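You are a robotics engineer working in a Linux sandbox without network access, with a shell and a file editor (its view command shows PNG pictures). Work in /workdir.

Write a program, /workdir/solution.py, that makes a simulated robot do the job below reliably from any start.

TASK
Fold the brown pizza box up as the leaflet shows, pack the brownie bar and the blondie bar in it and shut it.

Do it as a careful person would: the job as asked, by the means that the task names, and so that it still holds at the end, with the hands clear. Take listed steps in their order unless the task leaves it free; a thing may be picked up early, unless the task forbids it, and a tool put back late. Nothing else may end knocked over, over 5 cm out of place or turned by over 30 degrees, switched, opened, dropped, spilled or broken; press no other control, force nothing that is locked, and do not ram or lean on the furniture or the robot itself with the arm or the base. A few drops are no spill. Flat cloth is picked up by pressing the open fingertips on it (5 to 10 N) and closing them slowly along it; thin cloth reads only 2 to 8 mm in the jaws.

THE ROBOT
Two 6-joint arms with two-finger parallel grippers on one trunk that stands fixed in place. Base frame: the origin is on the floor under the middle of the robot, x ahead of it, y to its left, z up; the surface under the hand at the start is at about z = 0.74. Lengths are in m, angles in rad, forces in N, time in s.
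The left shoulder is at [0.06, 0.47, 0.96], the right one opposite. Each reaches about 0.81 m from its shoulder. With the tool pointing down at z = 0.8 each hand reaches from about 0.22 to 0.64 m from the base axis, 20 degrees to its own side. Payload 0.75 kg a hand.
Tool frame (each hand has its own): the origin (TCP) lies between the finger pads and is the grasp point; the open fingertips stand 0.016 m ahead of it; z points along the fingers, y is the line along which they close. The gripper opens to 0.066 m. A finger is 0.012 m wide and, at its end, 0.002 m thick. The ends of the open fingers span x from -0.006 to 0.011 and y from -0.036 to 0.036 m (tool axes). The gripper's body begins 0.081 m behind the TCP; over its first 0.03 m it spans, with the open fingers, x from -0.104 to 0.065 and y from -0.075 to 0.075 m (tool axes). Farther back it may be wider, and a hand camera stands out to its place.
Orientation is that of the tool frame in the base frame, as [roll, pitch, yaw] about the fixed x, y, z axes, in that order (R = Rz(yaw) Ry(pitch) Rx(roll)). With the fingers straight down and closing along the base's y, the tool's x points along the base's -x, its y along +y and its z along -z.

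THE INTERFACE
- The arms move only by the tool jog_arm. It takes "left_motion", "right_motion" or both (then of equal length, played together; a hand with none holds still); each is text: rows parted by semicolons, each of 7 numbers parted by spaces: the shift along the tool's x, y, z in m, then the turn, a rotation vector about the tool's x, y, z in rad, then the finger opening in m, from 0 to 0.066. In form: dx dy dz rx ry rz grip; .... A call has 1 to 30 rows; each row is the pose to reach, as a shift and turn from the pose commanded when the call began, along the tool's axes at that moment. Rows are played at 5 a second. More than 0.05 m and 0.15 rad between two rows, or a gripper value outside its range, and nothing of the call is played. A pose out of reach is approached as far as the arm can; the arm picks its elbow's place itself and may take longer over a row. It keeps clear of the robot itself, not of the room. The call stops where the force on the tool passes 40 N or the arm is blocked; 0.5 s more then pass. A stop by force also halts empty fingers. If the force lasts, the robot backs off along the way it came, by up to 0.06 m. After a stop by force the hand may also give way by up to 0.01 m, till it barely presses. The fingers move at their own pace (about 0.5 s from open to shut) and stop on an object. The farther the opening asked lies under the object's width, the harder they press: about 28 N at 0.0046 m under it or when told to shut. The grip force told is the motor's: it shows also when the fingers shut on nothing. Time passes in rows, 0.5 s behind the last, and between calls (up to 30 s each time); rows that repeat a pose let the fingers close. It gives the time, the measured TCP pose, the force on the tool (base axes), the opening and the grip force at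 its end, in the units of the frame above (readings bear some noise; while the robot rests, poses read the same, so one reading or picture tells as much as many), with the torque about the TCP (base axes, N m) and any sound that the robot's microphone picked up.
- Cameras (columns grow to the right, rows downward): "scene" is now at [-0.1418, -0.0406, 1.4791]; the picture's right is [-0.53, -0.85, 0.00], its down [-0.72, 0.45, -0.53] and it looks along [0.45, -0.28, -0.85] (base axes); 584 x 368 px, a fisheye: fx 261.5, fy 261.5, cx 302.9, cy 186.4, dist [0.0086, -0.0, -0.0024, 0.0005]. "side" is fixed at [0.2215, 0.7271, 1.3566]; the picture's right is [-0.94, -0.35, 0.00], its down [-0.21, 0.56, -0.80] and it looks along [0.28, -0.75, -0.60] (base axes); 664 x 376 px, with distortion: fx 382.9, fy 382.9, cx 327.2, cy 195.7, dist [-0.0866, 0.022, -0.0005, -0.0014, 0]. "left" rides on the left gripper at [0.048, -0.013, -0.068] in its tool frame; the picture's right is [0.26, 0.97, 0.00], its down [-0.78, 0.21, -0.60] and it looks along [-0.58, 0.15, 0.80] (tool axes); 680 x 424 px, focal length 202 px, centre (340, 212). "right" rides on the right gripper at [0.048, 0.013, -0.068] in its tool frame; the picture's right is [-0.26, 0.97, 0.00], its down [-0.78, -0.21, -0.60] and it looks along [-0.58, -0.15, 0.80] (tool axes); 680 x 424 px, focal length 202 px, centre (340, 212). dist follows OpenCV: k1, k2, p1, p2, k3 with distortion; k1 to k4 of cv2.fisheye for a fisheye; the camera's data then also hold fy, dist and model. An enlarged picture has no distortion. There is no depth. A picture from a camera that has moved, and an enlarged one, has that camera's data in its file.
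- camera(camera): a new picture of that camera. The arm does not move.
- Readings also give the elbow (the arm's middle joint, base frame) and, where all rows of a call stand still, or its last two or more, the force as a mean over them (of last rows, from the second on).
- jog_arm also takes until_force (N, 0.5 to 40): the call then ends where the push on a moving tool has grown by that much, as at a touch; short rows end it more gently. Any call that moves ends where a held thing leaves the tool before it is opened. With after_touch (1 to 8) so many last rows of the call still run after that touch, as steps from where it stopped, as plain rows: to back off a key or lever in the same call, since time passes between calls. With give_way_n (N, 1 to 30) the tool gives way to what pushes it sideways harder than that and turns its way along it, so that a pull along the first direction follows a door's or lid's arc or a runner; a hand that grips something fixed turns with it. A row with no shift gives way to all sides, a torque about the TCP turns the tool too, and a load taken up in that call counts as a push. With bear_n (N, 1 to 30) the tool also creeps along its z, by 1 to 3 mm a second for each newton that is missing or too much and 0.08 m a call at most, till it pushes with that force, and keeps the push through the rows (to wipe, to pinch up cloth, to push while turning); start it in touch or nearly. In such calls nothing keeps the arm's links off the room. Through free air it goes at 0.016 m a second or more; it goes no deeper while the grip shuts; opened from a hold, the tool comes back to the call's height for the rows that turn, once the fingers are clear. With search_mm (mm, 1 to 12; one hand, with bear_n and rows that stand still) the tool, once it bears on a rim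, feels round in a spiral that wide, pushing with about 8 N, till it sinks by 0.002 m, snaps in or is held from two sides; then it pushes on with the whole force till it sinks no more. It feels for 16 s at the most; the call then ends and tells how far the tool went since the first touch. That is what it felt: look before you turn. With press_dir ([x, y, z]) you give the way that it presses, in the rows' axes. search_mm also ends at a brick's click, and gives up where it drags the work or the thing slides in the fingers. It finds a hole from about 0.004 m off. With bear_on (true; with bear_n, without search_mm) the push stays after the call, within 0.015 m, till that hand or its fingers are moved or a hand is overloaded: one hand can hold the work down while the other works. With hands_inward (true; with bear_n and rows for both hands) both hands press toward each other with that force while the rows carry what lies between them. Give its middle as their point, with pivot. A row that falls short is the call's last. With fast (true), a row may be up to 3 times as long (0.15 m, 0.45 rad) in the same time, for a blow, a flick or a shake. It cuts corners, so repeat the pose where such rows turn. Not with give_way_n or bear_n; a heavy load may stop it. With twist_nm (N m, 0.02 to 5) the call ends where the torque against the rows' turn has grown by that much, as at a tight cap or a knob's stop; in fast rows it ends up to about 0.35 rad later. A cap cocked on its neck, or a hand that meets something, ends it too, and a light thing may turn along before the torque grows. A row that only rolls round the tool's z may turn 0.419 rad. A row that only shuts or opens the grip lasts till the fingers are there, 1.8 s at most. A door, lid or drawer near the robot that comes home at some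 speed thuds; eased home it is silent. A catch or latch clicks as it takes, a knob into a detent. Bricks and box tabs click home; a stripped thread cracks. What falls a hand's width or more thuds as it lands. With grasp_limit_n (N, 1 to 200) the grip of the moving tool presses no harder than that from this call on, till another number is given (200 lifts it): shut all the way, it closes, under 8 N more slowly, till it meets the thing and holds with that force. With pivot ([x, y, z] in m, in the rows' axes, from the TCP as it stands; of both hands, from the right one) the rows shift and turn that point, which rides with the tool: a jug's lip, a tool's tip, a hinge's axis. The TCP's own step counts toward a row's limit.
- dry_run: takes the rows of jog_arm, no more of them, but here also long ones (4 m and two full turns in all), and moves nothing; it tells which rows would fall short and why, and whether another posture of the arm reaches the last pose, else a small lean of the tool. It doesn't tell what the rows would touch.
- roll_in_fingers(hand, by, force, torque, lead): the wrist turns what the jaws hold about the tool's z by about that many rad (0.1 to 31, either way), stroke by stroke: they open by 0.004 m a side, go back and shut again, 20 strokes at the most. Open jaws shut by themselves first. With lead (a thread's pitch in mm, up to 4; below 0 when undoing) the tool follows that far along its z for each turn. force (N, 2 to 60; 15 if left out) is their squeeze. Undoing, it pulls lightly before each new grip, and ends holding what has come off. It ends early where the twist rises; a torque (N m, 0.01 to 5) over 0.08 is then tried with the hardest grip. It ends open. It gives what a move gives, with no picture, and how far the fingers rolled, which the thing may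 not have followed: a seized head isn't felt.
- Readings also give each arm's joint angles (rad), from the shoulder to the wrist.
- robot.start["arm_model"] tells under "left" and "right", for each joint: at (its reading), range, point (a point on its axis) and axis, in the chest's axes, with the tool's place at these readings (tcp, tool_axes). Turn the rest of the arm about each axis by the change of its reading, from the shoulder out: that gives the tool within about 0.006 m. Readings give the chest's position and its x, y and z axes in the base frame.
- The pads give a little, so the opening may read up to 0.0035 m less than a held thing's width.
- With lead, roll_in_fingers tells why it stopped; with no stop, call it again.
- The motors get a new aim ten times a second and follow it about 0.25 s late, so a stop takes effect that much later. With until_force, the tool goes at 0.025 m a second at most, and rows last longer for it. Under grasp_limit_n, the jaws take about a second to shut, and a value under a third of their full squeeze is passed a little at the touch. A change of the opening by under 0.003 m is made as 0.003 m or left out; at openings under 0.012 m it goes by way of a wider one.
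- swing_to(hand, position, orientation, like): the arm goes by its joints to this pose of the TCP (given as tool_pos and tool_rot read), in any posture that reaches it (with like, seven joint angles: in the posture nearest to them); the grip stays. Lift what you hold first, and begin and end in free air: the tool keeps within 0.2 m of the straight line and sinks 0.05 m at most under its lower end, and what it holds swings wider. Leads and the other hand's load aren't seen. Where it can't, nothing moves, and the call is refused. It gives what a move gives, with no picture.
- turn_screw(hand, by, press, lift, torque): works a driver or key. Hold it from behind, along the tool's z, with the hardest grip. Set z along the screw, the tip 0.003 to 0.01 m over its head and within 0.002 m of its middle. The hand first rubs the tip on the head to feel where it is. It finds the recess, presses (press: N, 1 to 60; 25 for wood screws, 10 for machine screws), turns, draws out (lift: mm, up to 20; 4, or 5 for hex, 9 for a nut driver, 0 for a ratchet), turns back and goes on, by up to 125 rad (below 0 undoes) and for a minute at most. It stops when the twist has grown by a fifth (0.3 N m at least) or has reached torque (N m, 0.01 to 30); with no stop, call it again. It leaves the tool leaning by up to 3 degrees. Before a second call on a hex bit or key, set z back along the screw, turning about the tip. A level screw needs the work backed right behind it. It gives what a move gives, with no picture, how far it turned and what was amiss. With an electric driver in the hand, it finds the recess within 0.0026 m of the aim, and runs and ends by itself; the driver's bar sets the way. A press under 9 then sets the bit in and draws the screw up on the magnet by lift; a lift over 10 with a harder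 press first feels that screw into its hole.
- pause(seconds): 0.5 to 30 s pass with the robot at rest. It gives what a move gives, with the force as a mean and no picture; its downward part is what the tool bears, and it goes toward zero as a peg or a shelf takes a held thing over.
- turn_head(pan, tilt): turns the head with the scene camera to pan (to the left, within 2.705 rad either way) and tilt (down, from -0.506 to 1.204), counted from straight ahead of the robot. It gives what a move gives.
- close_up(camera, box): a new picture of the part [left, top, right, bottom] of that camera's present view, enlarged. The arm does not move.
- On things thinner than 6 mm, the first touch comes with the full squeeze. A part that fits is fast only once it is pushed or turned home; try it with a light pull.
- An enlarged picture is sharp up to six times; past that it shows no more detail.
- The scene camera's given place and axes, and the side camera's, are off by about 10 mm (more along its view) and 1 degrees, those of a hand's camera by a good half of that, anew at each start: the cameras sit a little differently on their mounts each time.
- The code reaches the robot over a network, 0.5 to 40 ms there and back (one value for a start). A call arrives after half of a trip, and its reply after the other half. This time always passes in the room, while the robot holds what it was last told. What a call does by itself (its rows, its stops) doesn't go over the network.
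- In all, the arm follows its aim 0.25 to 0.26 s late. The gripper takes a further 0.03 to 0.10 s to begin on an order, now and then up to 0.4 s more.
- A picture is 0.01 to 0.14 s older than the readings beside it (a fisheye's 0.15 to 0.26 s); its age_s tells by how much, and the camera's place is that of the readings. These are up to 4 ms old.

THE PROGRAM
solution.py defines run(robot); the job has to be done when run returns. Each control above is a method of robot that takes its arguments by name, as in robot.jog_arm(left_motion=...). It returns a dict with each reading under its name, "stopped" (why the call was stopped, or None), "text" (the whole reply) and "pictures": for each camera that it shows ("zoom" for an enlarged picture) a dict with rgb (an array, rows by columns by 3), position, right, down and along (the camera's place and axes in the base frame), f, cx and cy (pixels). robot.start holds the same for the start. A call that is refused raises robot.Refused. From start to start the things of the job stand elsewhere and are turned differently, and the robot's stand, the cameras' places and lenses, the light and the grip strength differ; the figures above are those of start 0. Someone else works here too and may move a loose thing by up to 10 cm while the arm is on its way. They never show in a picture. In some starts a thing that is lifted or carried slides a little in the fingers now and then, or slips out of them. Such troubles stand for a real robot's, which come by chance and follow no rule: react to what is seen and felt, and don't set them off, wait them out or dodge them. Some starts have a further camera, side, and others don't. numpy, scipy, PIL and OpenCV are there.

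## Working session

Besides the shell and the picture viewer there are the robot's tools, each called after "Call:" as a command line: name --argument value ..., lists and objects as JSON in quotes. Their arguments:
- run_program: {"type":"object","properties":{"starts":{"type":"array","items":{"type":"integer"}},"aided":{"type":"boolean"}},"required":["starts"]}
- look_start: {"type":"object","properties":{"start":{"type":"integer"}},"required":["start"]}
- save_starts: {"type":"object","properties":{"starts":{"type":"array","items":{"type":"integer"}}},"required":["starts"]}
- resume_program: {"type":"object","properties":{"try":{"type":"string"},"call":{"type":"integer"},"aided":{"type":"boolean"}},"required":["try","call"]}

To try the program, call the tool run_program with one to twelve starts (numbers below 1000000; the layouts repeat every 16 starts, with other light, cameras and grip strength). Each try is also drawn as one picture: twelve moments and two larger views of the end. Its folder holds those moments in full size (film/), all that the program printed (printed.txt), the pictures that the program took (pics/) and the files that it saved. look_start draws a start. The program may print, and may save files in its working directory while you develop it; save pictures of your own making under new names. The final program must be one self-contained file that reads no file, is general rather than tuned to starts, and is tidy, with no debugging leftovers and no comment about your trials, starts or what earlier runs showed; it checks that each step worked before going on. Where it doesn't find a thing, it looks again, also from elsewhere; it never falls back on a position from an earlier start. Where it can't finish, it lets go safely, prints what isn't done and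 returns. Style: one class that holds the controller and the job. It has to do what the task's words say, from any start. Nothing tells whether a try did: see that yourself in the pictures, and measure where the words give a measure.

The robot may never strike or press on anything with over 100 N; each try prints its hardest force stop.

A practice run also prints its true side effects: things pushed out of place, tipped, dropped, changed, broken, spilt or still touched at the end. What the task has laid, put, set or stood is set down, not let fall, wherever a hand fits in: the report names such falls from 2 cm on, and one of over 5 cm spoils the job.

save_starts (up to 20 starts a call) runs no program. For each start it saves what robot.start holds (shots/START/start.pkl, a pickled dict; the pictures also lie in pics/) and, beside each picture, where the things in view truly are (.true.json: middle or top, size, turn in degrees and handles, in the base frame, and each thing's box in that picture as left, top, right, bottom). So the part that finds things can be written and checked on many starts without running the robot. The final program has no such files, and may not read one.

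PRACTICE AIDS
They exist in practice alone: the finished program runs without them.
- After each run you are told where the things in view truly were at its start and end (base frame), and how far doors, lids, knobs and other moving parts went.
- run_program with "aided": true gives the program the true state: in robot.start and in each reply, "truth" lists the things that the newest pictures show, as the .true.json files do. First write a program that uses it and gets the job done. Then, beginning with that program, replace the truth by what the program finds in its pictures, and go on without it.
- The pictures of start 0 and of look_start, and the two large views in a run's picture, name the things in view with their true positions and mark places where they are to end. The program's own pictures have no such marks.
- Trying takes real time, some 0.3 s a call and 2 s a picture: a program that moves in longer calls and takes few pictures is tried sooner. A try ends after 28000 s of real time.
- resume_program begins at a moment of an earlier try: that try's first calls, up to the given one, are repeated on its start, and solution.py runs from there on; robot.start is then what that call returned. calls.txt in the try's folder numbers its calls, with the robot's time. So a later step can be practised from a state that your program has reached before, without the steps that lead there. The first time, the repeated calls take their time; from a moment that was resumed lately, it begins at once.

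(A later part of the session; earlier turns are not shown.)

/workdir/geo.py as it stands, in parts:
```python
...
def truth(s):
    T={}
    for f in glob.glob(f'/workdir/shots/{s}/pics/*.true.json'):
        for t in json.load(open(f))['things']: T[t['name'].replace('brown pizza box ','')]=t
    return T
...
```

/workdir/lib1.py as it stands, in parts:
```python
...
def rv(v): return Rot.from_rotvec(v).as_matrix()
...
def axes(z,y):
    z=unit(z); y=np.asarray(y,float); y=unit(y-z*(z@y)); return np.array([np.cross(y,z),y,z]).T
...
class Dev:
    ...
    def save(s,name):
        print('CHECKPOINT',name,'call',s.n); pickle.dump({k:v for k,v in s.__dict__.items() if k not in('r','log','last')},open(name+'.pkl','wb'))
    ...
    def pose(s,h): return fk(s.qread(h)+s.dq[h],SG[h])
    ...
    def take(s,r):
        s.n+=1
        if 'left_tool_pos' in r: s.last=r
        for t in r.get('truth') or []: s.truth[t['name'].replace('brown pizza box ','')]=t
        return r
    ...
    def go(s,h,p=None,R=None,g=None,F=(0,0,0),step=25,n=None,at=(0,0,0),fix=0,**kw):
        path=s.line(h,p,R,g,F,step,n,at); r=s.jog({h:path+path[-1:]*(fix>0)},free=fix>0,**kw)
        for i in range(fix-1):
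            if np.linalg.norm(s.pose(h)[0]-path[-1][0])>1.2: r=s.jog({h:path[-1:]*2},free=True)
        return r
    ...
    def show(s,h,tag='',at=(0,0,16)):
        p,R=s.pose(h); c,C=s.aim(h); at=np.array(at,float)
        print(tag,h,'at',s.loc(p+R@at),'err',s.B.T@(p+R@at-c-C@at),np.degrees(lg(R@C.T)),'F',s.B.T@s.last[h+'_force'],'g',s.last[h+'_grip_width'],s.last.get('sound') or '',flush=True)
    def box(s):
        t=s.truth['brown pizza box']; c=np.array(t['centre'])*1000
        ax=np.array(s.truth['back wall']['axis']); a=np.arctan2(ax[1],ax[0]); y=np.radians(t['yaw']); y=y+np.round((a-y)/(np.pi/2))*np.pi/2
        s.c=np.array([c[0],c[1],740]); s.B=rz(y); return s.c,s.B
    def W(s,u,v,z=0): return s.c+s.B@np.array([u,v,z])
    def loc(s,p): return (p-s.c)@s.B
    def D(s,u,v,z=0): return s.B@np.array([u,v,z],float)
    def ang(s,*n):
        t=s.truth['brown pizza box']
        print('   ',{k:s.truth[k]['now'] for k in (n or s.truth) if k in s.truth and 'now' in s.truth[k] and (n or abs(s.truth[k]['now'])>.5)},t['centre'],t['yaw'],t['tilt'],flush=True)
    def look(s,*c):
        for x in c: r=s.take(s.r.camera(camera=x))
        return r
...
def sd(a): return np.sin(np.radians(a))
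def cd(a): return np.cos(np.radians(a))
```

View /workdir/start0/pics/000_side.png

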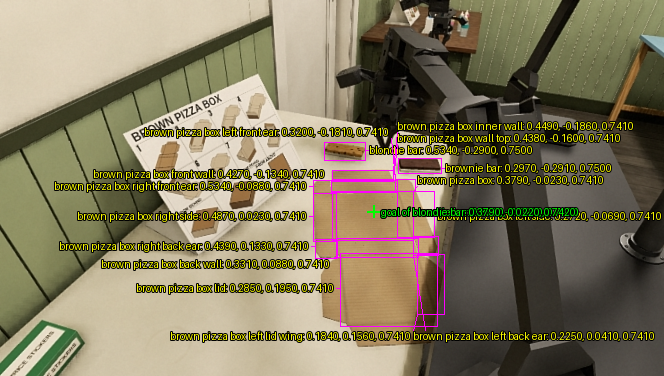

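View /workdir/start0/pics/000_scene.png

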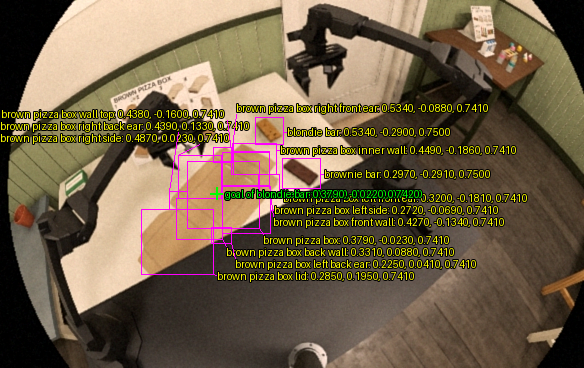

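```bash
cd /workdir && cat flat0.py geo.py tile.py mont.py && cat t1.py t2.py && cat fing.py; ls runs runs/*/pics | head -150
```

```text
from kin0 import *
import cv2
from scipy.optimize import least_squares
from scipy.ndimage import map_coordinates, gaussian_filter
from geo import truth,frame
def campose(c,x):
    c=dict(c); R=rv(x[3:6])
    for k in('right','down','along'): c[k]=R@c[k]
    c['position']=c['position']+x[:3]; return c
CRE=[((-91,-90),(-91,90)),((91,-90),(91,90)),((-88,94.6),(88,94.6)),((-25,-94.6),(25,-94.6)),((-85,146.7),(85,146.7)),((-85,-149),(85,-149)),((-87.6,155),(-87.6,320)),((87.6,155),(87.6,320)),
 ((95,92.1),(140,92.1)),((-95,92.1),(-140,92.1)),((95,-92.1),(140,-92.1)),((-95,-92.1),(-140,-92.1))]
def fit(pics,c0,B,feats,x=None,rad=(14,8,5,3,3),z=1.6):
    x=np.zeros(6) if x is None else x
    P=[];T=[];K=[]
    for a,b,k in feats:
        a=np.array(a,float);b=np.array(b,float); n=max(2,int(np.linalg.norm(b-a)/4))
        for t in (np.arange(n)+.5)/n: P.append([*(a+(b-a)*t),z]); T.append([*unit(b-a),0]); K.append(k)
    P=c0+np.array(P)@B.T/1000; T=np.array(T)@B.T; K=np.array(K); N=np.cross(T,[0,0,1])
    for r in rad:
        obs=[]
        for c in pics:
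            cc=campose(c,x); im=c['rgb'].astype('f')+3; H,W=im.shape[:2]
            s=np.arange(-r-4,r+4.01,.25); t=np.arange(-3,3.1,1.)
            Q=P[:,None,None]+N[:,None,None]*s[None,:,None,None]/1000+T[:,None,None]*t[None,None,:,None]/1000
            X,Y=proj(cc,Q); front=((Q-cc['position'])@cc['along']).min((1,2))>.02
            S=lambda ch: map_coordinates(ch,[Y-.5,X-.5],order=1,cval=0)
            lum=S(im[...,0]); ok=front&(lum.min((1,2))>70)
            rid=-gaussian_filter(np.log(lum+1).mean(2),(0,6),order=(0,2))*-1*36
            sat=S(np.log(im[...,0]/im[...,2])).mean(2); edge=-gaussian_filter(sat,(0,3),order=(0,1))*3
            sc=np.where(K[:,None]==0,rid*8,edge*3)[:,16:-16]; j=sc.argmax(1); ok&=(sc.max(1)>.12)&(j>0)&(j<sc.shape[1]-1)
            M=P+N*s[16:-16][j][:,None]/1000; X,Y=proj(cc,M)
            obs.append((c,X[ok],Y[ok],P[ok],T[ok]))
        def res(x):
            o=[]
            for c,X,Y,Pp,Tt in obs:
                cc=campose(c,x); a=np.array(proj(cc,Pp)).T; b=np.array(proj(cc,Pp+Tt*.001)).T-a; b/=np.linalg.norm(b,axis=1)[:,None]
                o+=list(((X-a[:,0])*b[:,1]-(Y-a[:,1])*b[:,0])*202/c['f'])
            return np.r_[o,x[:3]/.02,x[3:]/.1]
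        s=least_squares(res,x,loss='cauchy',f_scale=max(.3,r/8),x_scale=.01); x=s.x
    return x,np.median(abs(s.fun)),len(s.fun)
def rect(c,c0,B,us,vs,z=.0016):
    v,u=np.meshgrid(vs,us); P=c0+(u[...,None]*B[:,0]+v[...,None]*B[:,1])/1000+[0,0,z]
    X,Y=proj(c,P); return cv2.remap(c['rgb'][:,:,::-1],(X-.5).astype('f'),(Y-.5).astype('f'),cv2.INTER_CUBIC)
if __name__=='__main__':
    L,T,M=pickle.load(open('runs/006_start8/log.pkl','rb'))
    c0,B=frame(truth(8)); c0[2]=.74
    Z=[e['pic'] for e in L if e['tag']=='zoom']
    x,m,n=fit(Z,c0,B,[(a,b,0) for a,b in CRE],rad=(20,14,8,5,3,3)); print(x,m,n)
    us=np.arange(10,-155,-.16)
    out=[]
    for c,vs in((Z[0],np.arange(-20,-215,-.16)),(Z[1],np.arange(250,55,-.16)),(Z[2],np.arange(390,195,-.16))):
        im=rect(campose(c,x),c0,B,us,vs)
        for u in range(-150,10,10):
            y=int((10-u)/.16); im[y,::6]=(255,0,0); cv2.putText(im,str(u),(0,y),0,.6,(255,0,0),2)
        for v in range(-210,400,10):
            xx=int((vs[0]-v)/.16)
            if 0<=xx<im.shape[1]: im[::6,xx]=(255,0,0); cv2.putText(im,str(v),(xx-20,20),0,.6,(255,0,0),2)
        out.append(im)
    cv2.imwrite('tmp/a.png',np.hstack([out[0][:,200:],out[1][:,:1100]])); cv2.imwrite('tmp/b.png',out[2])
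import json,glob,numpy as np
from collections import defaultdict
def truth(s):
    T={}
    for f in glob.glob(f'/workdir/shots/{s}/pics/*.true.json'):
        for t in json.load(open(f))['things']: T[t['name'].replace('brown pizza box ','')]=t
    return T
def frame(T):
    c=np.array(T['brown pizza box']['centre']); l=np.array(T['lid']['centre']); i=np.array(T['inner wall']['centre'])
    v=(l-i); v[2]=0; v/=np.linalg.norm(v); u=np.array([v[1],-v[0],0])
    return c,np.array([u,v,[0,0,1]]).T
if __name__=='__main__':
  A=defaultdict(list)
  for s in range(16):
    T=truth(s); c,R=frame(T)
    for n,t in T.items():
        if 'moves' in t:
            A[n].append(np.r_[(np.array(t['centre'])-c)@R,(np.array(t['pivot'])-c)@R,np.array(t['axis'])@R/1000,((np.array(t['handles'][0])-c)@R if 'handles' in t else [0,0,0]),np.array(t['shut_open'])/1000])
  np.set_printoptions(precision=1,suppress=True,linewidth=200)
  for n,a in A.items(): print(f'{n:18s}',len(a),np.mean(a,0)*1000, np.std(a,0).max()*1000)
import sys,cv2,numpy as np,os
def tile(files,out='tmp/a.png',cols=3,w=640,h=None):
    ims=[]
    for f in files:
        im=cv2.imread(f) if isinstance(f,str) else f
        hh=h or int(w*0.62)
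        k=min(w/im.shape[1],hh/im.shape[0])
        im=cv2.resize(im,None,fx=k,fy=k,interpolation=cv2.INTER_AREA if k<1 else cv2.INTER_CUBIC)
        c=np.zeros((hh,w,3),np.uint8); c[:min(hh,im.shape[0]),:min(w,im.shape[1])]=im[:hh,:w]
        if isinstance(f,str): cv2.putText(c,os.path.basename(f)[:-4],(4,16),0,.55,(0,0,255),2)
        ims.append(c)
    while len(ims)%cols: ims.append(ims[0]*0)
    cv2.imwrite(out,np.vstack([np.hstack(ims[i:i+cols]) for i in range(0,len(ims),cols)]))
if __name__=='__main__':
    tile(sys.argv[3:],cols=int(sys.argv[1]),w=int(sys.argv[2]))
import pickle, numpy as np, cv2, sys
def load(s): return pickle.load(open(f'shots/{s}/start.pkl','rb'))
if __name__=='__main__':
    for cam in ['scene','left','right']:
      for part in range(2):
        ims=[]
        for s in range(8*part,8*part+8):
            im=load(s)['pictures'][cam]['rgb'][:,:,::-1].copy()
            im=cv2.resize(im,(640,400))
            cv2.putText(im,str(s),(10,30),0,1,(0,0,255),2)
            ims.append(im)
        ims.append(ims[0]*0)
        M=np.vstack([np.hstack(ims[i*3:i*3+3]) for i in range(3)])
        cv2.imwrite(f'tmp/m_{cam}{part}.png',M)
    for s in range(16):
        d=load(s)
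        print(s,list(d['pictures']),d['left_tool_pos'],d['right_tool_pos'],d['head pan, tilt'],d['chest position'],d['pictures']['scene']['position'],d['pictures']['scene']['f'], d['pictures']['left']['f'], d['pictures']['left']['rgb'].shape)
from flat0 import *
H=[(0,-202.3),(32,-202.3),(33,-204.5),(66,-204.5),(67,-202.3),(85.5,-202.3),(88.5,-148),(93,-148),(93,-152.5),(131.5,-152.5),(141.5,-133),(141.5,-93),(143,-92.5),(143,92.5),(141.5,93),(141.5,130),(131.5,149),(93,149),(87.6,151.5),(96,153),(106,159.5),(114,168),(122,181),(132.5,201),(132.5,307.3),(87.6,325),(83.5,329.3),(71.5,374.3)]
O=H+[(-u,v) for u,v in H[::-1]]
F=[(a,b,0) for a,b in CRE]+[(b,a,1) for a,b in zip(O,O[1:]+O[:1]) if np.hypot(a[0]-b[0],a[1]-b[1])>10]
c0,B=frame(truth(8)); c0[2]=.74
np.set_printoptions(precision=1,suppress=True,linewidth=200)
out=[]
for run in('006','007'):
  L,T,M=pickle.load(open(f'runs/{run}_start8/log.pkl','rb')); x0={'left':np.array([ 0.0033,0.004,0.012,0.0085,0.028,-0.0627]),'right':np.zeros(6)}
  for e in L:
    if 'pic' not in e or e['tag'] in('zoom','grip'): continue
    h=e['h']; c=e['pic']
    x,m,n=fit([c],c0,B,F,x=x0[h].copy(),rad=(25,20,14,8,5,3,3))
    r=e['r']; p=np.array(r[h+'_tool_pos']); R=Rot.from_euler('xyz',r[h+'_tool_rot']).as_matrix()
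    pt=c['position']+x[:3]+rv(x[3:])@(p-c['position'])
    out.append((run,h,e['tag'],np.array(r[h+'_joint angles'])[IDX],p,R,pt,x,m,n))
    if run=='007' or e['tag']=='big': print(h,e['tag'],'tcp',(pt-p)*1000,'tool',R.T@(pt-p)*1000,'rot',np.degrees(x[3:]),'tool',np.degrees(R.T@x[3:]),'%.2f'%m,n)
pickle.dump(out,open('tmp/true.pkl','wb'))
from kin0 import *
from scipy.optimize import least_squares
np.set_printoptions(precision=1,suppress=True,linewidth=200)
def fk(q,sg):
    R=rv([0,0,-sg*q[0]]); p=np.array([.06,.47*sg,.96]); A=[np.array([0,0,-sg]),R[:,1]];P=[p,p]
    R=R@rv([0,q[1],0]); p=p+R@[.06,0,.3]; A+=[R[:,1]];P+=[p]
    R=R@rv([0,q[2]-np.pi/2,0]); p=p+R@[.3,0,0]; A+=[-sg*R[:,0]];P+=[p]
    R=R@rv([-sg*q[3],0,0]); A+=[R[:,1]];P+=[p]
    R=R@rv([0,q[4],0]); A+=[-sg*R[:,0]];P+=[p]
    R=R@rv([-sg*q[5],0,0])
    return p+R@[.1997,0,0],R@np.array([[0,0,1],[0,1,0],[-1,0,0]]),np.array(A),np.array(P)
out=pickle.load(open('tmp/true.pkl','rb'))
for h,sg in(('left',1),('right',-1)):
  D=[o for o in out if o[1]==h and o[9]>120 and (o[0]=='006' or o[2]=='swing')]
  for mode in(0,1,2):
    def res(x,full=False):
        o=[]
        for _,_,tag,q,p,R,pt,xx,m,n in D:
            a,A,ax,P=fk(q,sg)
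            g=np.array([np.cross(a-A[:,2]*.1-P[i],[0,0,-1])@ax[i] for i in range(6)])
            b,Bm,_,_=fk(q+x[:6]+x[12:18]*g*(mode>0)+(mode>1)*x[18:24]*np.sin(q)+(mode>1)*x[24:30]*np.cos(q),sg)
            dR=Bm@A.T; pp=p+b-a+dR@R@x[6:9]; dR=dR@R@rv(x[9:12])@R.T
            o.append(np.r_[(pp-pt)*1000,lg(dR@rv(xx[3:]).T)*200])
        if full: return np.array(o)
        return np.r_[np.ravel(o),x[:6]/.04,x[6:9]/.005,x[9:12]/.01,x[12:18]/.1,x[18:]/.02]
    s=least_squares(res,np.zeros(30),loss='soft_l1',x_scale=.01); r=res(s.x,True)
    print(h,mode,'dq',np.degrees(s.x[:6]),'mount',s.x[6:9]*1000,np.degrees(s.x[9:12]),'flex',np.degrees(s.x[12:18]),'\n   res med',np.median(abs(r),0),'max',abs(r).max(0),len(D))
from lib0 import *
import cv2
from mont import load
from tile import tile
from scipy.optimize import least_squares
from scipy.ndimage import map_coordinates, gaussian_filter
def mount(h):
    sg=1 if h=='left' else -1
    along=unit([-.5767,.1530*sg,.8025]); right=unit([.2562*sg,.9666,0]); right=unit(right-along*(along@right))
    return np.array([.0475,-.0126*sg,-.068]),np.array([right,np.cross(along,right),along]).T
def px(P,t,M):
    d=(P-t)@M; return 202.2*d[...,:2]/d[...,2:]+[340,212]
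def lines(m,g):
    xa,xb,th,ox,oy,ix,iy,y0=m; o=[]
    for s in(-1,1):
        y=g*500+y0
        A=np.array([xa,y+th,16]);B=np.array([xa,y,16]);C=np.array([xb,y,16])
        L=[(A+np.array([ox,oy,-1])*28,A+np.array([ox,oy,-1])*1.5),(B+(C-B)*.15,B+(C-B)*.85),(C+np.array([ix,iy,-1])*1.5,C+np.array([ix,iy,-1])*40)]
        for (a,b),n in zip(L,(14,8,14)):
            for t in np.linspace(0,1,n): o.append(np.r_[(a+(b-a)*t)*[1,s,1]/1000,unit(b-a)*[1,s,1],s])
    return np.array(o)
def tips(im):
    dark=(cv2.GaussianBlur(im.max(2),(0,0),1)<75).astype(np.uint8)
    dark=cv2.morphologyEx(dark,cv2.MORPH_OPEN,np.ones((3,3)))
    dark[:110]=0;dark[:,:200]=0;dark[:,480:]=0; dark[260:]=0
    n,lab,st,_=cv2.connectedComponentsWithStats(dark); o=[]
    ks=[k for k in range(1,n) if st[k,4]>600 and st[k,1]+st[k,3]>=259]
    if len(ks)!=2: return None
    ks.sort(key=lambda k:st[k,0])
    for k,s in zip(ks,(1,-1)):
        Y,X=np.nonzero(lab==k); i=np.argmax(s*X-Y); o.append([X[i]+.5,Y[i]+.5])
    return np.array(o)
def measure(im,m,g,t,M,r):
    L=lines(m,g); a=px(L[:,:3],t,M); d=px(L[:,:3]+L[:,3:6]*1e-3,t,M)-a; d/=np.linalg.norm(d,axis=1)[:,None]
    n=np.c_[d[:,1],-d[:,0]]*-L[:,6:]
    s=np.arange(-r-3,r+3.01,.25); Q=a[:,None]+n[:,None]*s[None,:,None]
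    V=map_coordinates(im[...,0].astype('f'),[Q[...,1]-.5,Q[...,0]-.5],order=1); G=gaussian_filter(V,(0,3),order=(0,1))[:,12:-12]*4
    j=G.argmax(1); ok=(G.max(1)>12)&(j>0)&(j<G.shape[1]-1)
    return a+n*s[12:-12][j][:,None],ok
def resid(m,g,t,M,Q,ok):
    L=lines(m,g); a=px(L[:,:3],t,M); d=px(L[:,:3]+L[:,3:6]*1e-3,t,M)-a; d/=np.linalg.norm(d,axis=1)[:,None]
    return (((Q-a)[:,0]*d[:,1]-(Q-a)[:,1]*d[:,0]))[ok]
if __name__=='__main__':
    m=np.array([6,-6,2,.27,.38,-.27,0,0.]); D=[]
    def add(h,ims):
        t0,M=mount(h); T=tips(ims[0][0])
        if T is None: return
        P=np.array([[.006,-.033,.016],[.006,.033,.016]])
        s=least_squares(lambda x:(px(P,t0+x,M)-T).ravel(),np.zeros(3),x_scale=.001)
        if abs(s.fun).max()<4 and abs(s.x).max()<.02: D.append(dict(h=h,ims=ims,x=np.r_[s.x,0,0,0]))
    LL=pickle.load(open('runs/006_start8/log.pkl','rb'))[0]
    for h in('left','right'): add(h,[(e['pic']['rgb'],e['r'][h+'_grip_width']) for e in LL if e['h']==h and e['tag']=='grip' and e['r'][h+'_grip_width']>.03]+[(e['pic']['rgb'],.066) for e in LL if e['h']==h and e['tag']=='big'][:3])
    print(len(D),[round(g,4) for _,g in D[0]['ims']])
    for s in range(16):
        for h in('left','right'): add(h,[(load(s)['pictures'][h]['rgb'],.066)])
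    print(len(D))
    def cam(d,x): t0,M=mount(d['h']); return t0+x[:3],rv(x[3:])@M
    for r in(12,8,5,3,2):
        for d in D: d['obs']=[measure(im,m,g,*cam(d,d['x']),r) for im,g in d['ims']]
        def res(z):
            mm=z[:8]; o=[[(mm[0]-mm[1]-12)*0,(mm[2]-2)*10,mm[7]*3,mm[6]*300]]
            for i,d in enumerate(D):
                x=z[8+6*i:14+6*i]
                for (im,g),ob in zip(d['ims'],d['obs']): o.append(resid(mm,g,*cam(d,x),*ob))
                o.append(np.r_[x[:3]/.005,x[3:]/.008]*.3)
            return np.concatenate(o)
        s=least_squares(res,np.r_[m,np.ravel([d['x'] for d in D])],loss='soft_l1',f_scale=.5,x_scale='jac',max_nfev=6); m=s.x[:8]
        for i,d in enumerate(D): d['x']=s.x[8+6*i:14+6*i]
        print(m,np.median(abs(s.fun)),flush=True)
    X=np.array([d['x'] for d in D]); print(X[:2]*1000,X.mean(0)*1000,X.std(0)*1000)
    ims=[]
    for d in D[:6]:
        im=cv2.resize(d['ims'][0][0][100:300,180:520,::-1],None,fx=2,fy=2)
        for p in px(lines(m,.066)[:,:3],*cam(d,d['x'])): cv2.circle(im,(int((p[0]-180)*2),int((p[1]-100)*2)),1,(0,0,255),-1)
        ims.append(im)
    tile(ims,cols=3,w=600)
runs:
002_start0
003_start0
004_start8
005_start8
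006_start8
007_start8
008_start8
009_start8
010_start8
011_start8

runs/002_start0/pics:
000_left.json
000_left.png
000_right.json
000_right.png
000_scene.json
000_scene.png
000_side.json
000_side.png
001_zoom.json
001_zoom.png
002_zoom.json
002_zoom.png
003_zoom.json
003_zoom.png
004_zoom.json
004_zoom.png
005_zoom.json
005_zoom.png
006_zoom.json
006_zoom.png

runs/003_start0/pics:
000_left.json
000_left.png
000_right.json
000_right.png
000_scene.json
000_scene.png
000_side.json
000_side.png
006_scene.json
006_scene.png
007_side.json
007_side.png
008_right.json
008_right.png
009_left.json
009_left.png
040_zoom.json
040_zoom.png
041_right.json
041_right.png

runs/004_start8/pics:
000_left.json
000_left.png
000_right.json
000_right.png
000_scene.json
000_scene.png
000_side.json
000_side.png
005_scene.json
005_scene.png
006_zoom.json
006_zoom.png
007_zoom.json
007_zoom.png
009_scene.json
009_scene.png
010_zoom.json
010_zoom.png
011_zoom.json
011_zoom.png
013_scene.json
013_scene.png
014_zoom.json
014_zoom.png
023_right.json
023_right.png
024_left.json
024_left.png
026_right.json
026_right.png
028_right.json
028_right.png
030_right.json
030_right.png
032_right.json
032_right.png
034_right.json
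034_right.png
036_right.json
036_right.png
039_right.json
039_right.png
041_right.json
041_right.png
043_right.json
043_right.png
045_right.json
045_right.png
047_right.json
047_right.png
048_left.json
048_left.png
049_scene.json
049_scene.png

runs/005_start8/pics:
000_left.json
000_left.png
000_right.json
000_right.png
000_scene.json
000_scene.png
000_side.json
000_side.png

runs/006_start8/pics:
000_left.json
000_left.png
000_right.json
000_right.png
000_scene.json
000_scene.png
000_side.json
000_side.png
005_left.json
005_left.png
007_left.json
007_left.png
009_left.json
009_left.png
011_left.json
011_left.png
013_left.json
013_left.png
016_left.json
016_left.png
018_left.json
018_left.png
020_left.json
020_left.png
022_left.json
022_left.png
027_left.json
```

```bash
cd /workdir && python3 tile.py 2 760 runs/002_start0/pics/00[1-4]_zoom.png
```

```text
(no output)
```

View /workdir/tmp/a.png

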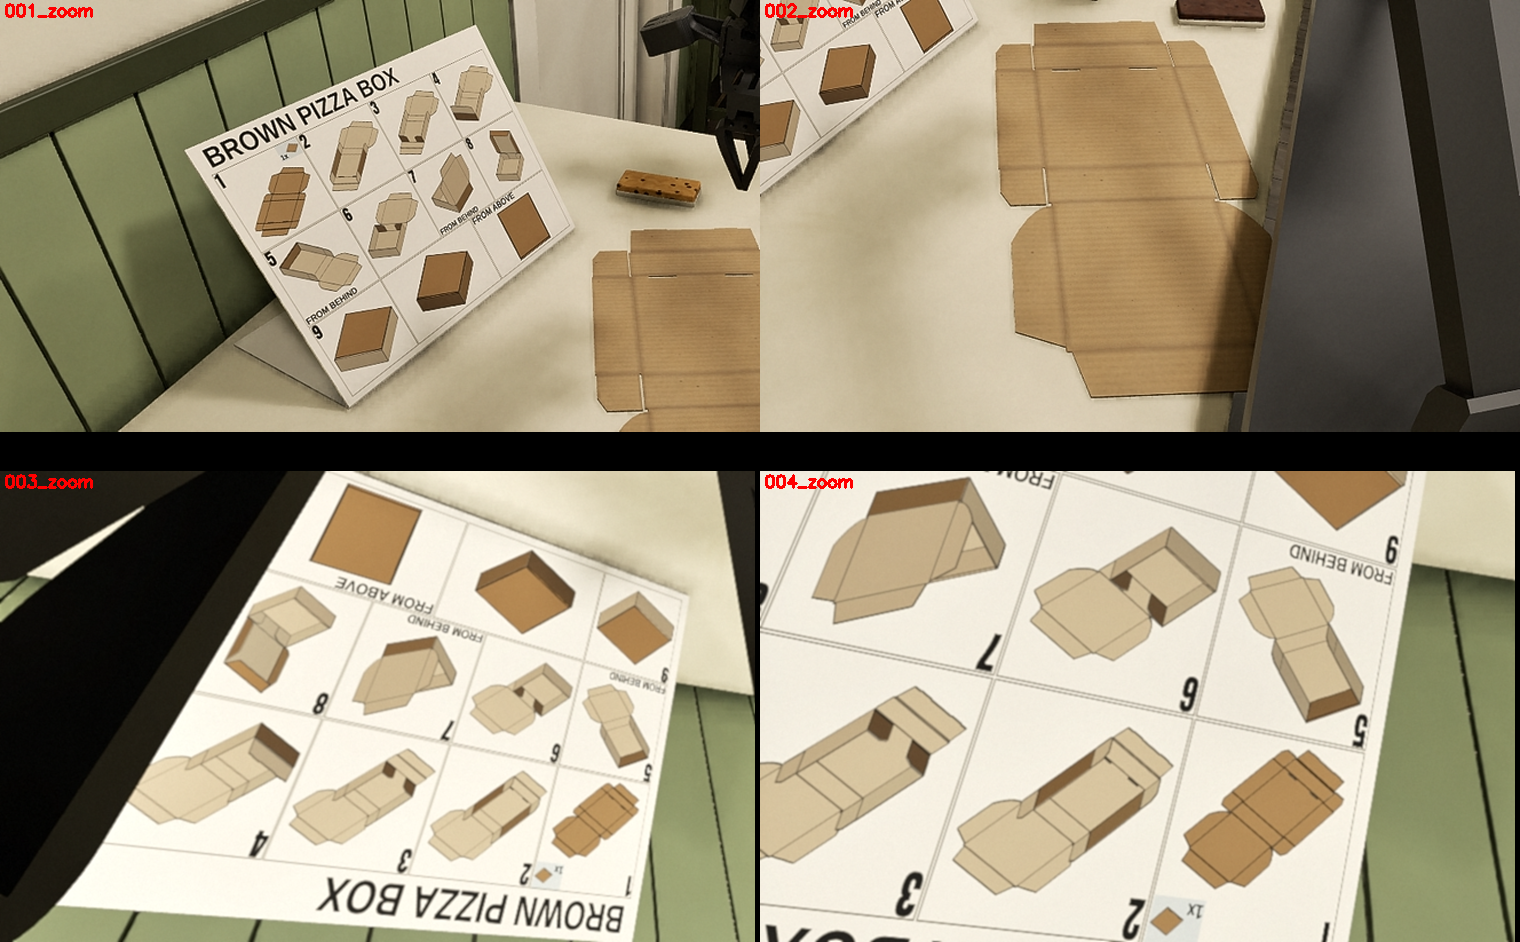

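```bash
cd /workdir && cat > solution.py <<'EOF'
import sys; sys.path.insert(0,'/workdir')
from lib1 import *
def run(robot):
    d=Dev(robot); d.box()
    d.take(robot.turn_head(pan=0,tilt=.9))
    Rl=axes(d.D(0.2,-.5,-.87),d.D(1,0,0)); T=(1.5,0,16)
    d.go('left',d.W(60,-10,40),Rl,at=T,fix=2,g=0)
    d.go('left',d.W(60,-10,6),Rl,at=T,step=8)
    d.go('left',d.W(60,-10,6),Rl,at=T,F=(0,0,-20),n=3); d.show('left'); d.look('left'); d.ang(); d.box()
    at=(1.5,33,16); v=-15
    for t,F,A in((5,10,24),(20,10,24),(5,15,40)):
        R=rv(d.D(1,0,0)*np.radians(0))@axes(d.D(sd(t),0,-cd(t)),-d.D(cd(t),0,sd(t)))
        d.go('right',d.W(-155,v,60),R,at=at); d.go('right',d.W(-152,v,12),R,at=at,fix=2); d.show('right',t,at)
        d.go('right',d.W(-152,v,1.5),R,at=at,step=5); d.show('right',t,at)
        d.go('right',d.W(-143,v,1.5),R,at=at,F=d.D(F,0,0),n=5); d.show('right',t,at); d.look('right'); d.ang('left side')
        for a in range(4,A+1,4):
            d.go('right',d.W(-91-52*cd(a),v,1.5+52*sd(a)),R,at=at,F=d.D(cd(a),0,-sd(a))*F+d.D(sd(a),0,cd(a))*1.5,n=2); d.show('right',a,at); d.ang('left side')
        d.look('right'); d.ang('left side')
        d.go('right',d.W(-160,v,30),R,at=at); d.ang('left side'); d.look('right'); d.ang('left side')
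EOF
python3 mock.py 8
```

```text
[] time 50.59999999999998
```

Call:
run_program --starts '[8]' --aided true

```text
start 8: the program ran to its end; ended at 52 s after 55 calls; force stops 0; side effects: bake box is still touched; picture: runs/012_start8/film.png
truly, at the start (base frame, m): brown pizza box middle [0.431, 0.024, 0.741], turned 6.0 degrees; brownie bar middle [0.35, -0.322, 0.75], turned 3.0 degrees; brown pizza box inside top [0.431, 0.025, 0.742], turned 6.0 degrees; blondie bar middle [0.568, -0.339, 0.75], turned 27.0 degrees; brown pizza box left side middle [0.314, 0.012, 0.741], turned to 0.0 degrees (shut 90.0, open 0.0); brown pizza box left back ear middle [0.303, 0.132, 0.741], turned to 0.0 degrees (shut 90.0, open 0.0); brown pizza box inner wall middle [0.448, -0.153, 0.741], turned to -0.0 degrees (shut 90.0, open 0.0); brown pizza box left front ear middle [0.327, -0.109, 0.741], turned to -0.0 degrees (shut 90.0, open 0.0); brown pizza box back wall middle [0.419, 0.144, 0.741], turned to -0.0 degrees (shut 90.0, open 0.0); brown pizza box wall top middle [0.445, -0.125, 0.741], turned to -0.0 degrees (shut 90.0, open 0.0); brown pizza box front wall middle [0.443, -0.096, 0.741], turned to -0.0 degrees (shut 90.0, open 0.0); brown pizza box left lid wing middle [0.3, 0.254, 0.741], turned to 0.0 degrees (shut 90.0, open 0.0); brown pizza box right front ear middle [0.559, -0.086, 0.741], turned to -0.0 degrees (shut 90.0, open 0.0); brown pizza box lid middle [0.408, 0.26, 0.741], turned to 0.0 degrees (shut 90.0, open 0.0); brown pizza box right side middle [0.548, 0.035, 0.741], turned to 0.0 degrees (shut 90.0, open 0.0); brown pizza box right back ear middle [0.536, 0.154, 0.741], turned to 0.0 degrees (shut 90.0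, open 0.0)
truly, at the end (base frame, m): brown pizza box middle [0.432, 0.023, 0.741], turned 6.0 degrees; brownie bar middle [0.35, -0.322, 0.75], turned 3.0 degrees; brown pizza box inside top [0.431, 0.024, 0.742], turned 6.0 degrees; blondie bar middle [0.568, -0.339, 0.75], turned 27.0 degrees; brown pizza box left side middle [0.315, 0.011, 0.741], turned to 0.0 degrees (shut 90.0, open 0.0); brown pizza box right side middle [0.548, 0.034, 0.741], turned to 0.1 degrees (shut 90.0, open 0.0); brown pizza box left front ear middle [0.327, -0.109, 0.741], turned to -0.0 degrees (shut 90.0, open 0.0); brown pizza box front wall middle [0.443, -0.097, 0.741], turned to 0.0 degrees (shut 90.0, open 0.0); brown pizza box right front ear middle [0.559, -0.087, 0.741], turned to 0.0 degrees (shut 90.0, open 0.0); brown pizza box left back ear middle [0.304, 0.131, 0.741], turned to 0.0 degrees (shut 90.0, open 0.0); brown pizza box back wall middle [0.42, 0.143, 0.741], turned to 0.1 degrees (shut 90.0, open 0.0); brown pizza box right back ear middle [0.536, 0.153, 0.741], turned to 0.1 degrees (shut 90.0, open 0.0); brown pizza box wall top middle [0.446, -0.126, 0.741], turned to -0.0 degrees (shut 90.0, open 0.0); brown pizza box inner wall middle [0.449, -0.153, 0.741], turned to -0.0 degrees (shut 90.0, open 0.0); brown pizza box lid middle [0.409, 0.259, 0.741], turned to -0.1 degrees (shut 90.0, open 0.0); brown pizza box right lid wing middle [0.516, 0.274, 0.741], turned to 0.0 degrees (shut 90.0, open 0.0)
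truly, parts that move: brown pizza box left side turns from 90 (shut) to 0 (open) degrees: 0 at the start, 0 to 0 on the way, 0 at the end; brown pizza box left back ear turns from 90 (shut) to 0 (open) degrees: 0 at the start, 0 to 0 on the way, 0 at the end; brown pizza box inner wall turns from 90 (shut) to 0 (open) degrees: -0 at the start, -0 to -0 on the way, -0 at the end; brown pizza box left front ear turns from 90 (shut) to 0 (open) degrees: -0 at the start, -0 to -0 on the way, -0 at the end; brown pizza box back wall turns from 90 (shut) to 0 (open) degrees: -0 at the start, -0 to 0.1 on the way, 0.1 at the end; brown pizza box wall top turns from 90 (shut) to 0 (open) degrees: -0 at the start, -0 to -0 on the way, -0 at the end; brown pizza box front wall turns from 90 (shut) to 0 (open) degrees: -0 at the start, -0 to -0 on the way, 0 at the end; brown pizza box left lid wing turns from 90 (shut) to 0 (open) degrees: 0 at the start, 0 to 0 on the way, 0 at the end
} [0.432, 0.023, 0.741] 6.0 0
20 right at [-123.7  -21.8   22.9] err [16.1 -6.8  3.7] [ 0.6 -0.6 -1.3] F [-0.1  0.6 -2.4] g 0.066 
    {'left side': 0.0} [0.432, 0.023, 0.741] 6.0 0
24 right at [-123.4  -21.8   25.6] err [15.1 -6.8  2.9] [ 0.6 -0.6 -1.3] F [ 0.1  0.5 -2. ] g 0.066 
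    {'left side': 0.0} [0.432, 0.023, 0.741] 6.0 0
    {'left side': 0.0} [0.432, 0.023, 0.741] 6.0 0
    {'left side': 0.0} [0.432, 0.023, 0.741] 6.0 0
    {'left side': 0.0} [0.432, 0.023, 0.741] 6.0 0
5 right at [-153.1  -16.    11.9] err [-0.  0.  0.] [0. 0. 0.] F [-2.8 -5.7  0.5] g 0.066 
5 right at [-152.6  -12.5    3.3] err [-0.6  2.5  1.8] [ 0.4 -0.1  0.2] F [-4.6 -4.6  1.4] g 0.066 
5 right at [-115.8  -19.7    9.1] err [27.2 -4.7  7.6] [ 1.4 -1.5 -1.8] F [-2.7 -5.   1.8] g 0.066 
    {'left side': 0.0} [0.432, 0.023, 0.741] 6.0 0
4 right at [-115.5  -19.8   13. ] err [27.4 -4.8  7.8] [ 1.2 -1.5 -1.7] F [-0.4 -0.2 -2.4] g 0.066 
    {'left side': 0.0} [0.432, 0.023, 0.741] 6.0 0
8 right at [-114.9  -18.8   16.3] err [27.6 -3.8  7.6] [ 1.5 -1.6 -1.7] F [ 0.5  1.8 -2.4] g 0.066 
    {'left side': 0.0} [0.432, 0.023, 0.741] 6.0 0
12 right at [-114.4  -18.7   18.5] err [27.5 -3.7  6.2] [ 1.6 -1.7 -1.7] F [ 2.2  3.5 -2.6] g 0.066 
    {'left side': 0.0} [0.432, 0.023, 0.741] 6.0 0
16 right at [-114.9  -20.9   20.1] err [26.  -5.9  4.3] [ 1.2 -1.4 -1.6] F [ 0.8  1.7 -2.7] g 0.066 
    {'left side': 0.0} [0.432, 0.023, 0.741] 6.0 0
20 right at [-114.7  -21.2   21.5] err [25.2 -6.2  2.3] [ 1.2 -1.4 -1.6] F [ 1.2  1.3 -3.5] g 0.066 
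    {'left side': 0.0} [0.432, 0.023, 0.741] 6.0 0
24 right at [-115.   -22.    25.9] err [23.5 -7.   3.2] [ 0.8 -1.  -1.4] F [-1.2 -1.3 -1.7] g 0.066 
    {'left side': 0.0} [0.432, 0.023, 0.741] 6.0 0
28 right at [-114.3  -22.7   26.4] err [22.6 -7.7  0.4] [ 0.7 -1.  -1.4] F [-0.4  0.  -2.1] g 0.066 
    {'left side': 0.0} [0.432, 0.023, 0.741] 6.0 0
32 right at [-114.   -23.9   28. ] err [21.1 -8.9 -1. ] [ 0.4 -0.8 -1.4] F [-1.4 -0.5 -1.7] g 0.066 
    {'left side': 0.0} [0.432, 0.023, 0.741] 6.0 0
36 right at [-113.6  -23.3   29. ] err [19.4 -8.3 -3.1] [ 0.3 -1.  -1.3] F [-1.3  0.5 -2.9] g 0.066 
    {'left side': 0.0} [0.432, 0.023, 0.741] 6.0 0
40 right at [-111.6  -24.1   33.1] err [19.2 -9.1 -1.8] [ 0.1 -0.7 -1.2] F [-0.5 -0.2 -2.5] g 0.066 
    {'left side': 0.0} [0.432, 0.023, 0.741] 6.0 0
    {'left side': 0.0} [0.432, 0.023, 0.741] 6.0 0
    {'left side': 0.0} [0.432, 0.023, 0.741] 6.0 0
    {'left side': 0.0} [0.432, 0.023, 0.741] 6.0 0
```

```bash
cd /workdir && grep -v "^    {" runs/012_start8/printed.txt | head -16
```

```text
 left at [ 60.2 -13.1   8.2] err [ 0.2 -1.8  1.5] [-0.3 -0.2  0.1] F [ 0.6  1.8 21.8] g 0.0 
5 right at [-153.8  -17.    11.6] err [-0.  0.  0.] [0. 0. 0.] F [ 0.1 -2.4  0.5] g 0.066 
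5 right at [-151.   -13.8    1.1] err [ 1.   1.2 -0.4] [ 0.1 -0.3 -0.2] F [-0.4 -0.9  0.9] g 0.066 
5 right at [-123.9  -16.4    6.7] err [19.1 -1.4  5.2] [ 1.1 -1.4 -1.2] F [-4.4 -5.1  1.4] g 0.066 
4 right at [-123.3  -16.3   12. ] err [19.6 -1.3  6.9] [ 1.3 -1.5 -1.2] F [-0.3  0.3 -2.3] g 0.066 
8 right at [-122.6  -15.6   15.4] err [19.9 -0.6  6.6] [ 1.5 -1.7 -1.1] F [ 2.9  3.3 -2.4] g 0.066 
12 right at [-122.4  -16.    17.3] err [19.4 -1.   5. ] [ 1.4 -1.6 -1.1] F [ 1.9  2.1 -2.3] g 0.066 
16 right at [-122.2  -15.9   20. ] err [18.8 -0.9  4.1] [ 1.5 -1.7 -1.1] F [ 1.7  4.3 -2.5] g 0.066 
20 right at [-121.6  -17.9   24. ] err [18.3 -2.9  4.7] [ 1.2 -1.5 -1.3] F [-1.2 -1.1 -1.6] g 0.066 
24 right at [-121.5  -17.9   24.9] err [17.  -2.9  2.2] [ 1.1 -1.4 -1.4] F [ 0.5  1.9 -2.1] g 0.066 
20 right at [-153.2  -14.9   12.3] err [ 0. -0.  0.] [0. 0. 0.] F [ 3.3  4.4 -2. ] g 0.066 
20 right at [-151.   -15.3    3. ] err [ 1.  -0.3  1.5] [ 0.5  0.1 -0.1] F [0.3 0.6 1.5] g 0.066 
20 right at [-125.   -21.4    7.2] err [18.  -6.4  5.7] [ 0.8 -0.7 -1.2] F [-2.7 -4.6  1.7] g 0.066 
4 right at [-123.3  -19.8   13.8] err [19.6 -4.8  8.6] [ 1.  -1.  -1.4] F [ 1.4  1.5 -2.6] g 0.066 
8 right at [-122.5  -18.6   17.8] err [20.  -3.6  9.1] [ 1.4 -1.1 -1.3] F [ 1.4  3.3 -2.9] g 0.066 
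12 right at [-123.4  -20.    18.8] err [18.4 -5.   6.5] [ 1.  -1.  -1.1] F [-0.2  1.  -4. ] g 0.066 
```

```bash
cd /workdir && cat > solution.py <<'EOF'
import sys; sys.path.insert(0,'/workdir')
from lib1 import *
def run(robot):
    d=Dev(robot); d.box()
    d.take(robot.turn_head(pan=0,tilt=.9))
    Rl=axes(d.D(0.2,-.5,-.87),d.D(1,0,0)); T=(1.5,0,16)
    d.go('left',d.W(60,-10,40),Rl,at=T,fix=2,g=0)
    d.go('left',d.W(60,-10,6),Rl,at=T,step=8)
    d.go('left',d.W(60,-10,6),Rl,at=T,F=(0,0,-20),n=3); d.show('left'); d.look('left'); d.ang(); d.box()
    d.save('held')
    at=(1.5,33,16); v=-15
    def st(tag):
        p,R=d.pose('right'); print(tag,d.loc(p+R@at),d.B.T@d.last['right_force'],d.truth['left side']['now'])
    for t,F,A in((5,8,24),(20,8,24),(5,14,40)):
        R=axes(d.D(sd(t),0,-cd(t)),-d.D(cd(t),0,sd(t)))
        d.go('right',d.W(-155,v,60),R,at=at); d.go('right',d.W(-150,v,12),R,at=at,fix=2)
        d.go('right',d.W(-150,v,0),R,at=at,step=5); st('down')
        d.go('right',d.W(-135,v,0),R,at=at,step=3); st('edge')
        d.go('right',d.W(-143,v,0),R,at=at,F=d.D(F,0,-2),n=5); d.look('right'); st('push')
        for a in range(4,A+1,4):
            d.go('right',d.W(-91-52*cd(a),v,1.5+52*sd(a)),R,at=at,F=d.D(cd(a),0,-sd(a))*F,n=2); st(a)
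        d.look('right'); st('look')
        d.go('right',d.W(-160,v,30),R,at=at); st('off'); d.look('right'); st('look')
    pickle.dump(d.log,open('log.pkl','wb'))
EOF
python3 mock.py 8
```

```text
[] time 54.299999999999976
```

Call:
run_program --starts '[8]' --aided true

```text
start 8: the program ran to its end; ended at 57 s after 58 calls; force stops 0; side effects: bake box is still touched; picture: runs/013_start8/film.png
truly, at the start (base frame, m): brown pizza box middle [0.431, 0.024, 0.741], turned 6.0 degrees; brownie bar middle [0.35, -0.322, 0.75], turned 3.0 degrees; brown pizza box inside top [0.431, 0.025, 0.742], turned 6.0 degrees; blondie bar middle [0.568, -0.339, 0.75], turned 27.0 degrees; brown pizza box left side middle [0.314, 0.012, 0.741], turned to 0.0 degrees (shut 90.0, open 0.0); brown pizza box left back ear middle [0.303, 0.132, 0.741], turned to 0.0 degrees (shut 90.0, open 0.0); brown pizza box inner wall middle [0.448, -0.153, 0.741], turned to -0.0 degrees (shut 90.0, open 0.0); brown pizza box left front ear middle [0.327, -0.109, 0.741], turned to -0.0 degrees (shut 90.0, open 0.0); brown pizza box back wall middle [0.419, 0.144, 0.741], turned to -0.0 degrees (shut 90.0, open 0.0); brown pizza box wall top middle [0.445, -0.125, 0.741], turned to -0.0 degrees (shut 90.0, open 0.0); brown pizza box front wall middle [0.443, -0.096, 0.741], turned to -0.0 degrees (shut 90.0, open 0.0); brown pizza box left lid wing middle [0.3, 0.254, 0.741], turned to 0.0 degrees (shut 90.0, open 0.0); brown pizza box right front ear middle [0.559, -0.086, 0.741], turned to -0.0 degrees (shut 90.0, open 0.0); brown pizza box lid middle [0.408, 0.26, 0.741], turned to 0.0 degrees (shut 90.0, open 0.0); brown pizza box right side middle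 [0.548, 0.035, 0.741], turned to 0.0 degrees (shut 90.0, open 0.0); brown pizza box right back ear middle [0.536, 0.154, 0.741], turned to 0.0 degrees (shut 90.0, open 0.0)
truly, at the end (base frame, m): brown pizza box middle [0.432, 0.023, 0.741], turned 6.0 degrees; brownie bar middle [0.35, -0.322, 0.75], turned 3.0 degrees; brown pizza box inside top [0.432, 0.024, 0.742], turned 6.0 degrees; blondie bar middle [0.568, -0.339, 0.75], turned 27.0 degrees; brown pizza box left side middle [0.316, 0.012, 0.746], turned to 10.4 degrees (shut 90.0, open 0.0); brown pizza box right side middle [0.549, 0.034, 0.741], turned to 0.1 degrees (shut 90.0, open 0.0); brown pizza box left front ear middle [0.328, -0.109, 0.746], turned to -0.0 degrees (shut 90.0, open 0.0); brown pizza box front wall middle [0.444, -0.097, 0.741], turned to 0.0 degrees (shut 90.0, open 0.0); brown pizza box right front ear middle [0.56, -0.087, 0.741], turned to 0.0 degrees (shut 90.0, open 0.0); brown pizza box back wall middle [0.421, 0.143, 0.741], turned to 0.1 degrees (shut 90.0, open 0.0); brown pizza box right back ear middle [0.537, 0.154, 0.741], turned to 0.1 degrees (shut 90.0, open 0.0); brown pizza box left back ear middle [0.305, 0.131, 0.746], turned to 0.0 degrees (shut 90.0, open 0.0); brown pizza box wall top middle [0.447, -0.126, 0.741], turned to -0.0 degrees (shut 90.0, open 0.0); brown pizza box inner wall middle [0.449, -0.153, 0.741], turned to -0.0 degrees (shut 90.0, open 0.0); brown pizza box lid middle [0.409, 0.259, 0.741], turned to -0.1 degrees (shut 90.0, open 0.0); brown pizza box right lid wing middle [0.517, 0.274, 0.741], turned to 0.0 degrees (shut 90.0, open 0.0)
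truly, parts that move: brown pizza box left side turns from 90 (shut) to 0 (open) degrees: 0 at the start, 0 to 32.8 on the way, 10.4 at the end; brown pizza box left back ear turns from 90 (shut) to 0 (open) degrees: 0 at the start, 0 to 0 on the way, 0 at the end; brown pizza box inner wall turns from 90 (shut) to 0 (open) degrees: -0 at the start, -0 to -0 on the way, -0 at the end; brown pizza box left front ear turns from 90 (shut) to 0 (open) degrees: -0 at the start, -0 to -0 on the way, -0 at the end; brown pizza box back wall turns from 90 (shut) to 0 (open) degrees: -0 at the start, -0 to 0.1 on the way, 0.1 at the end; brown pizza box wall top turns from 90 (shut) to 0 (open) degrees: -0 at the start, -0 to -0 on the way, -0 at the end; brown pizza box front wall turns from 90 (shut) to 0 (open) degrees: -0 at the start, -0 to -0 on the way, 0 at the end; brown pizza box left lid wing turns from 90 (shut) to 0 (open) degrees: 0 at the start, 0 to 0 on the way, 0 at the end
 left at [ 60.2 -13.1   8.2] err [ 0.2 -1.8  1.5] [-0.3 -0.2  0.1] F [ 0.6  1.8 21.8] g 0.0 
    {} [0.432, 0.023, 0.741] 6.0 0
CHECKPOINT held call 6
down [-150.8  -14.6    0.4] [0.9 1.7 0.9] 0.0
edge [-143.8  -13.4   -0.4] [-8.4 -7.6  3.9] 0.0
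push [-143.6  -13.3   -0.5] [ 0.9  6.2 -1.3] 0.0
4 [-136.1  -18.4    4.7] [ 1.4  2.6 -3.2] 1.4
8 [-135.5  -19.     8.5] [ 0.1  1.3 -3. ] 1.3
12 [-133.   -17.8   12.2] [-1.2  0.8 -3.6] 1.3
16 [-129.9  -19.6   14.8] [-0.6  1.1 -3.1] 1.3
20 [-128.4  -19.8   18.9] [ 1.1  2.6 -2.5] 1.3
24 [-128.1  -21.2   20.1] [-0.5  1.4 -2.6] 1.3
look [-128.1  -21.2   20.1] [-0.5  1.4 -2.6] 1.3
off [-161.5  -13.1   30.7] [ 2.9  5.5 -2.4] 1.3
look [-161.5  -13.1   30.7] [ 2.9  5.5 -2.4] 1.3
down [-149.8  -16.3    0.3] [-0.6  0.1  6.5] 1.3
edge [-143.6  -13.5    0.2] [-6.8 -6.7  4.7] 1.3
push [-143.5  -13.5    0.3] [ 0.1  5.7 -1.7] 1.3
4 [-143.3  -15.1    4.7] [ 0.7  5.1 -4.4] 6.4
8 [-135.6  -21.4    8.7] [ 1.1  1.1 -3.6] 0.5
12 [-134.5  -21.6   12.5] [-0.1 -0.1 -3.4] 0.5
16 [-131.2  -21.8   16.3] [ 0.4  1.  -1.8] 0.5
20 [-129.1  -23.2   18.2] [-0.6  0.3 -2.5] 0.5
24 [-128.3  -22.6   20.8] [-0.7  0.5 -3.1] 0.5
look [-128.3  -22.6   20.8] [-0.7  0.5 -3.1] 0.5
off [-161.4  -15.    29.9] [ 1.4  5.7 -2.4] 0.5
look [-161.4  -15.    29.9] [ 1.4  5.7 -2.4] 0.5
down [-148.3  -14.8   -0.1] [1.1 0.2 2.5] 0.5
edge [-143.7  -13.3   -0.7] [-8.3 -7.5  6.5] 0.6
push [-143.1  -12.6   -0.7] [-4.4  3.2  0.1] 0.5
4 [-142.9  -12.7    2.5] [-3.9  4.  -3.8] 3.9
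8 [-142.8  -12.7    5.9] [-7.   0.9 -3.4] 7.7
12 [-142.3  -12.9    8.3] [-6.2  2.2 -3.2] 10.3
16 [-141.9  -13.    10.8] [-6.5  1.2 -4. ] 13.1
20 [-141.3  -12.9   12.6] [-5.1  3.8 -4. ] 15.2
24 [-140.6  -13.    15.9] [-5.6  1.6 -3.7] 19.1
28 [-139.8  -13.1   17.3] [-5.3  2.7 -4.2] 20.6
32 [-138.6  -13.2   20.7] [-5.4  2.9 -4.1] 24.6
36 [-137.4  -13.    22.6] [-5.2  3.7 -3.2] 27.0
40 [-134.9  -13.9   27.2] [-5.8  1.3 -2.2] 32.8
look [-134.9  -13.9   27.2] [-5.8  1.3 -2.2] 32.8
off [-160.6  -13.7   28.5] [ 3.   5.9 -2.5] 10.4
look [-160.6  -13.7   28.5] [ 3.   5.9 -2.5] 10.4
```

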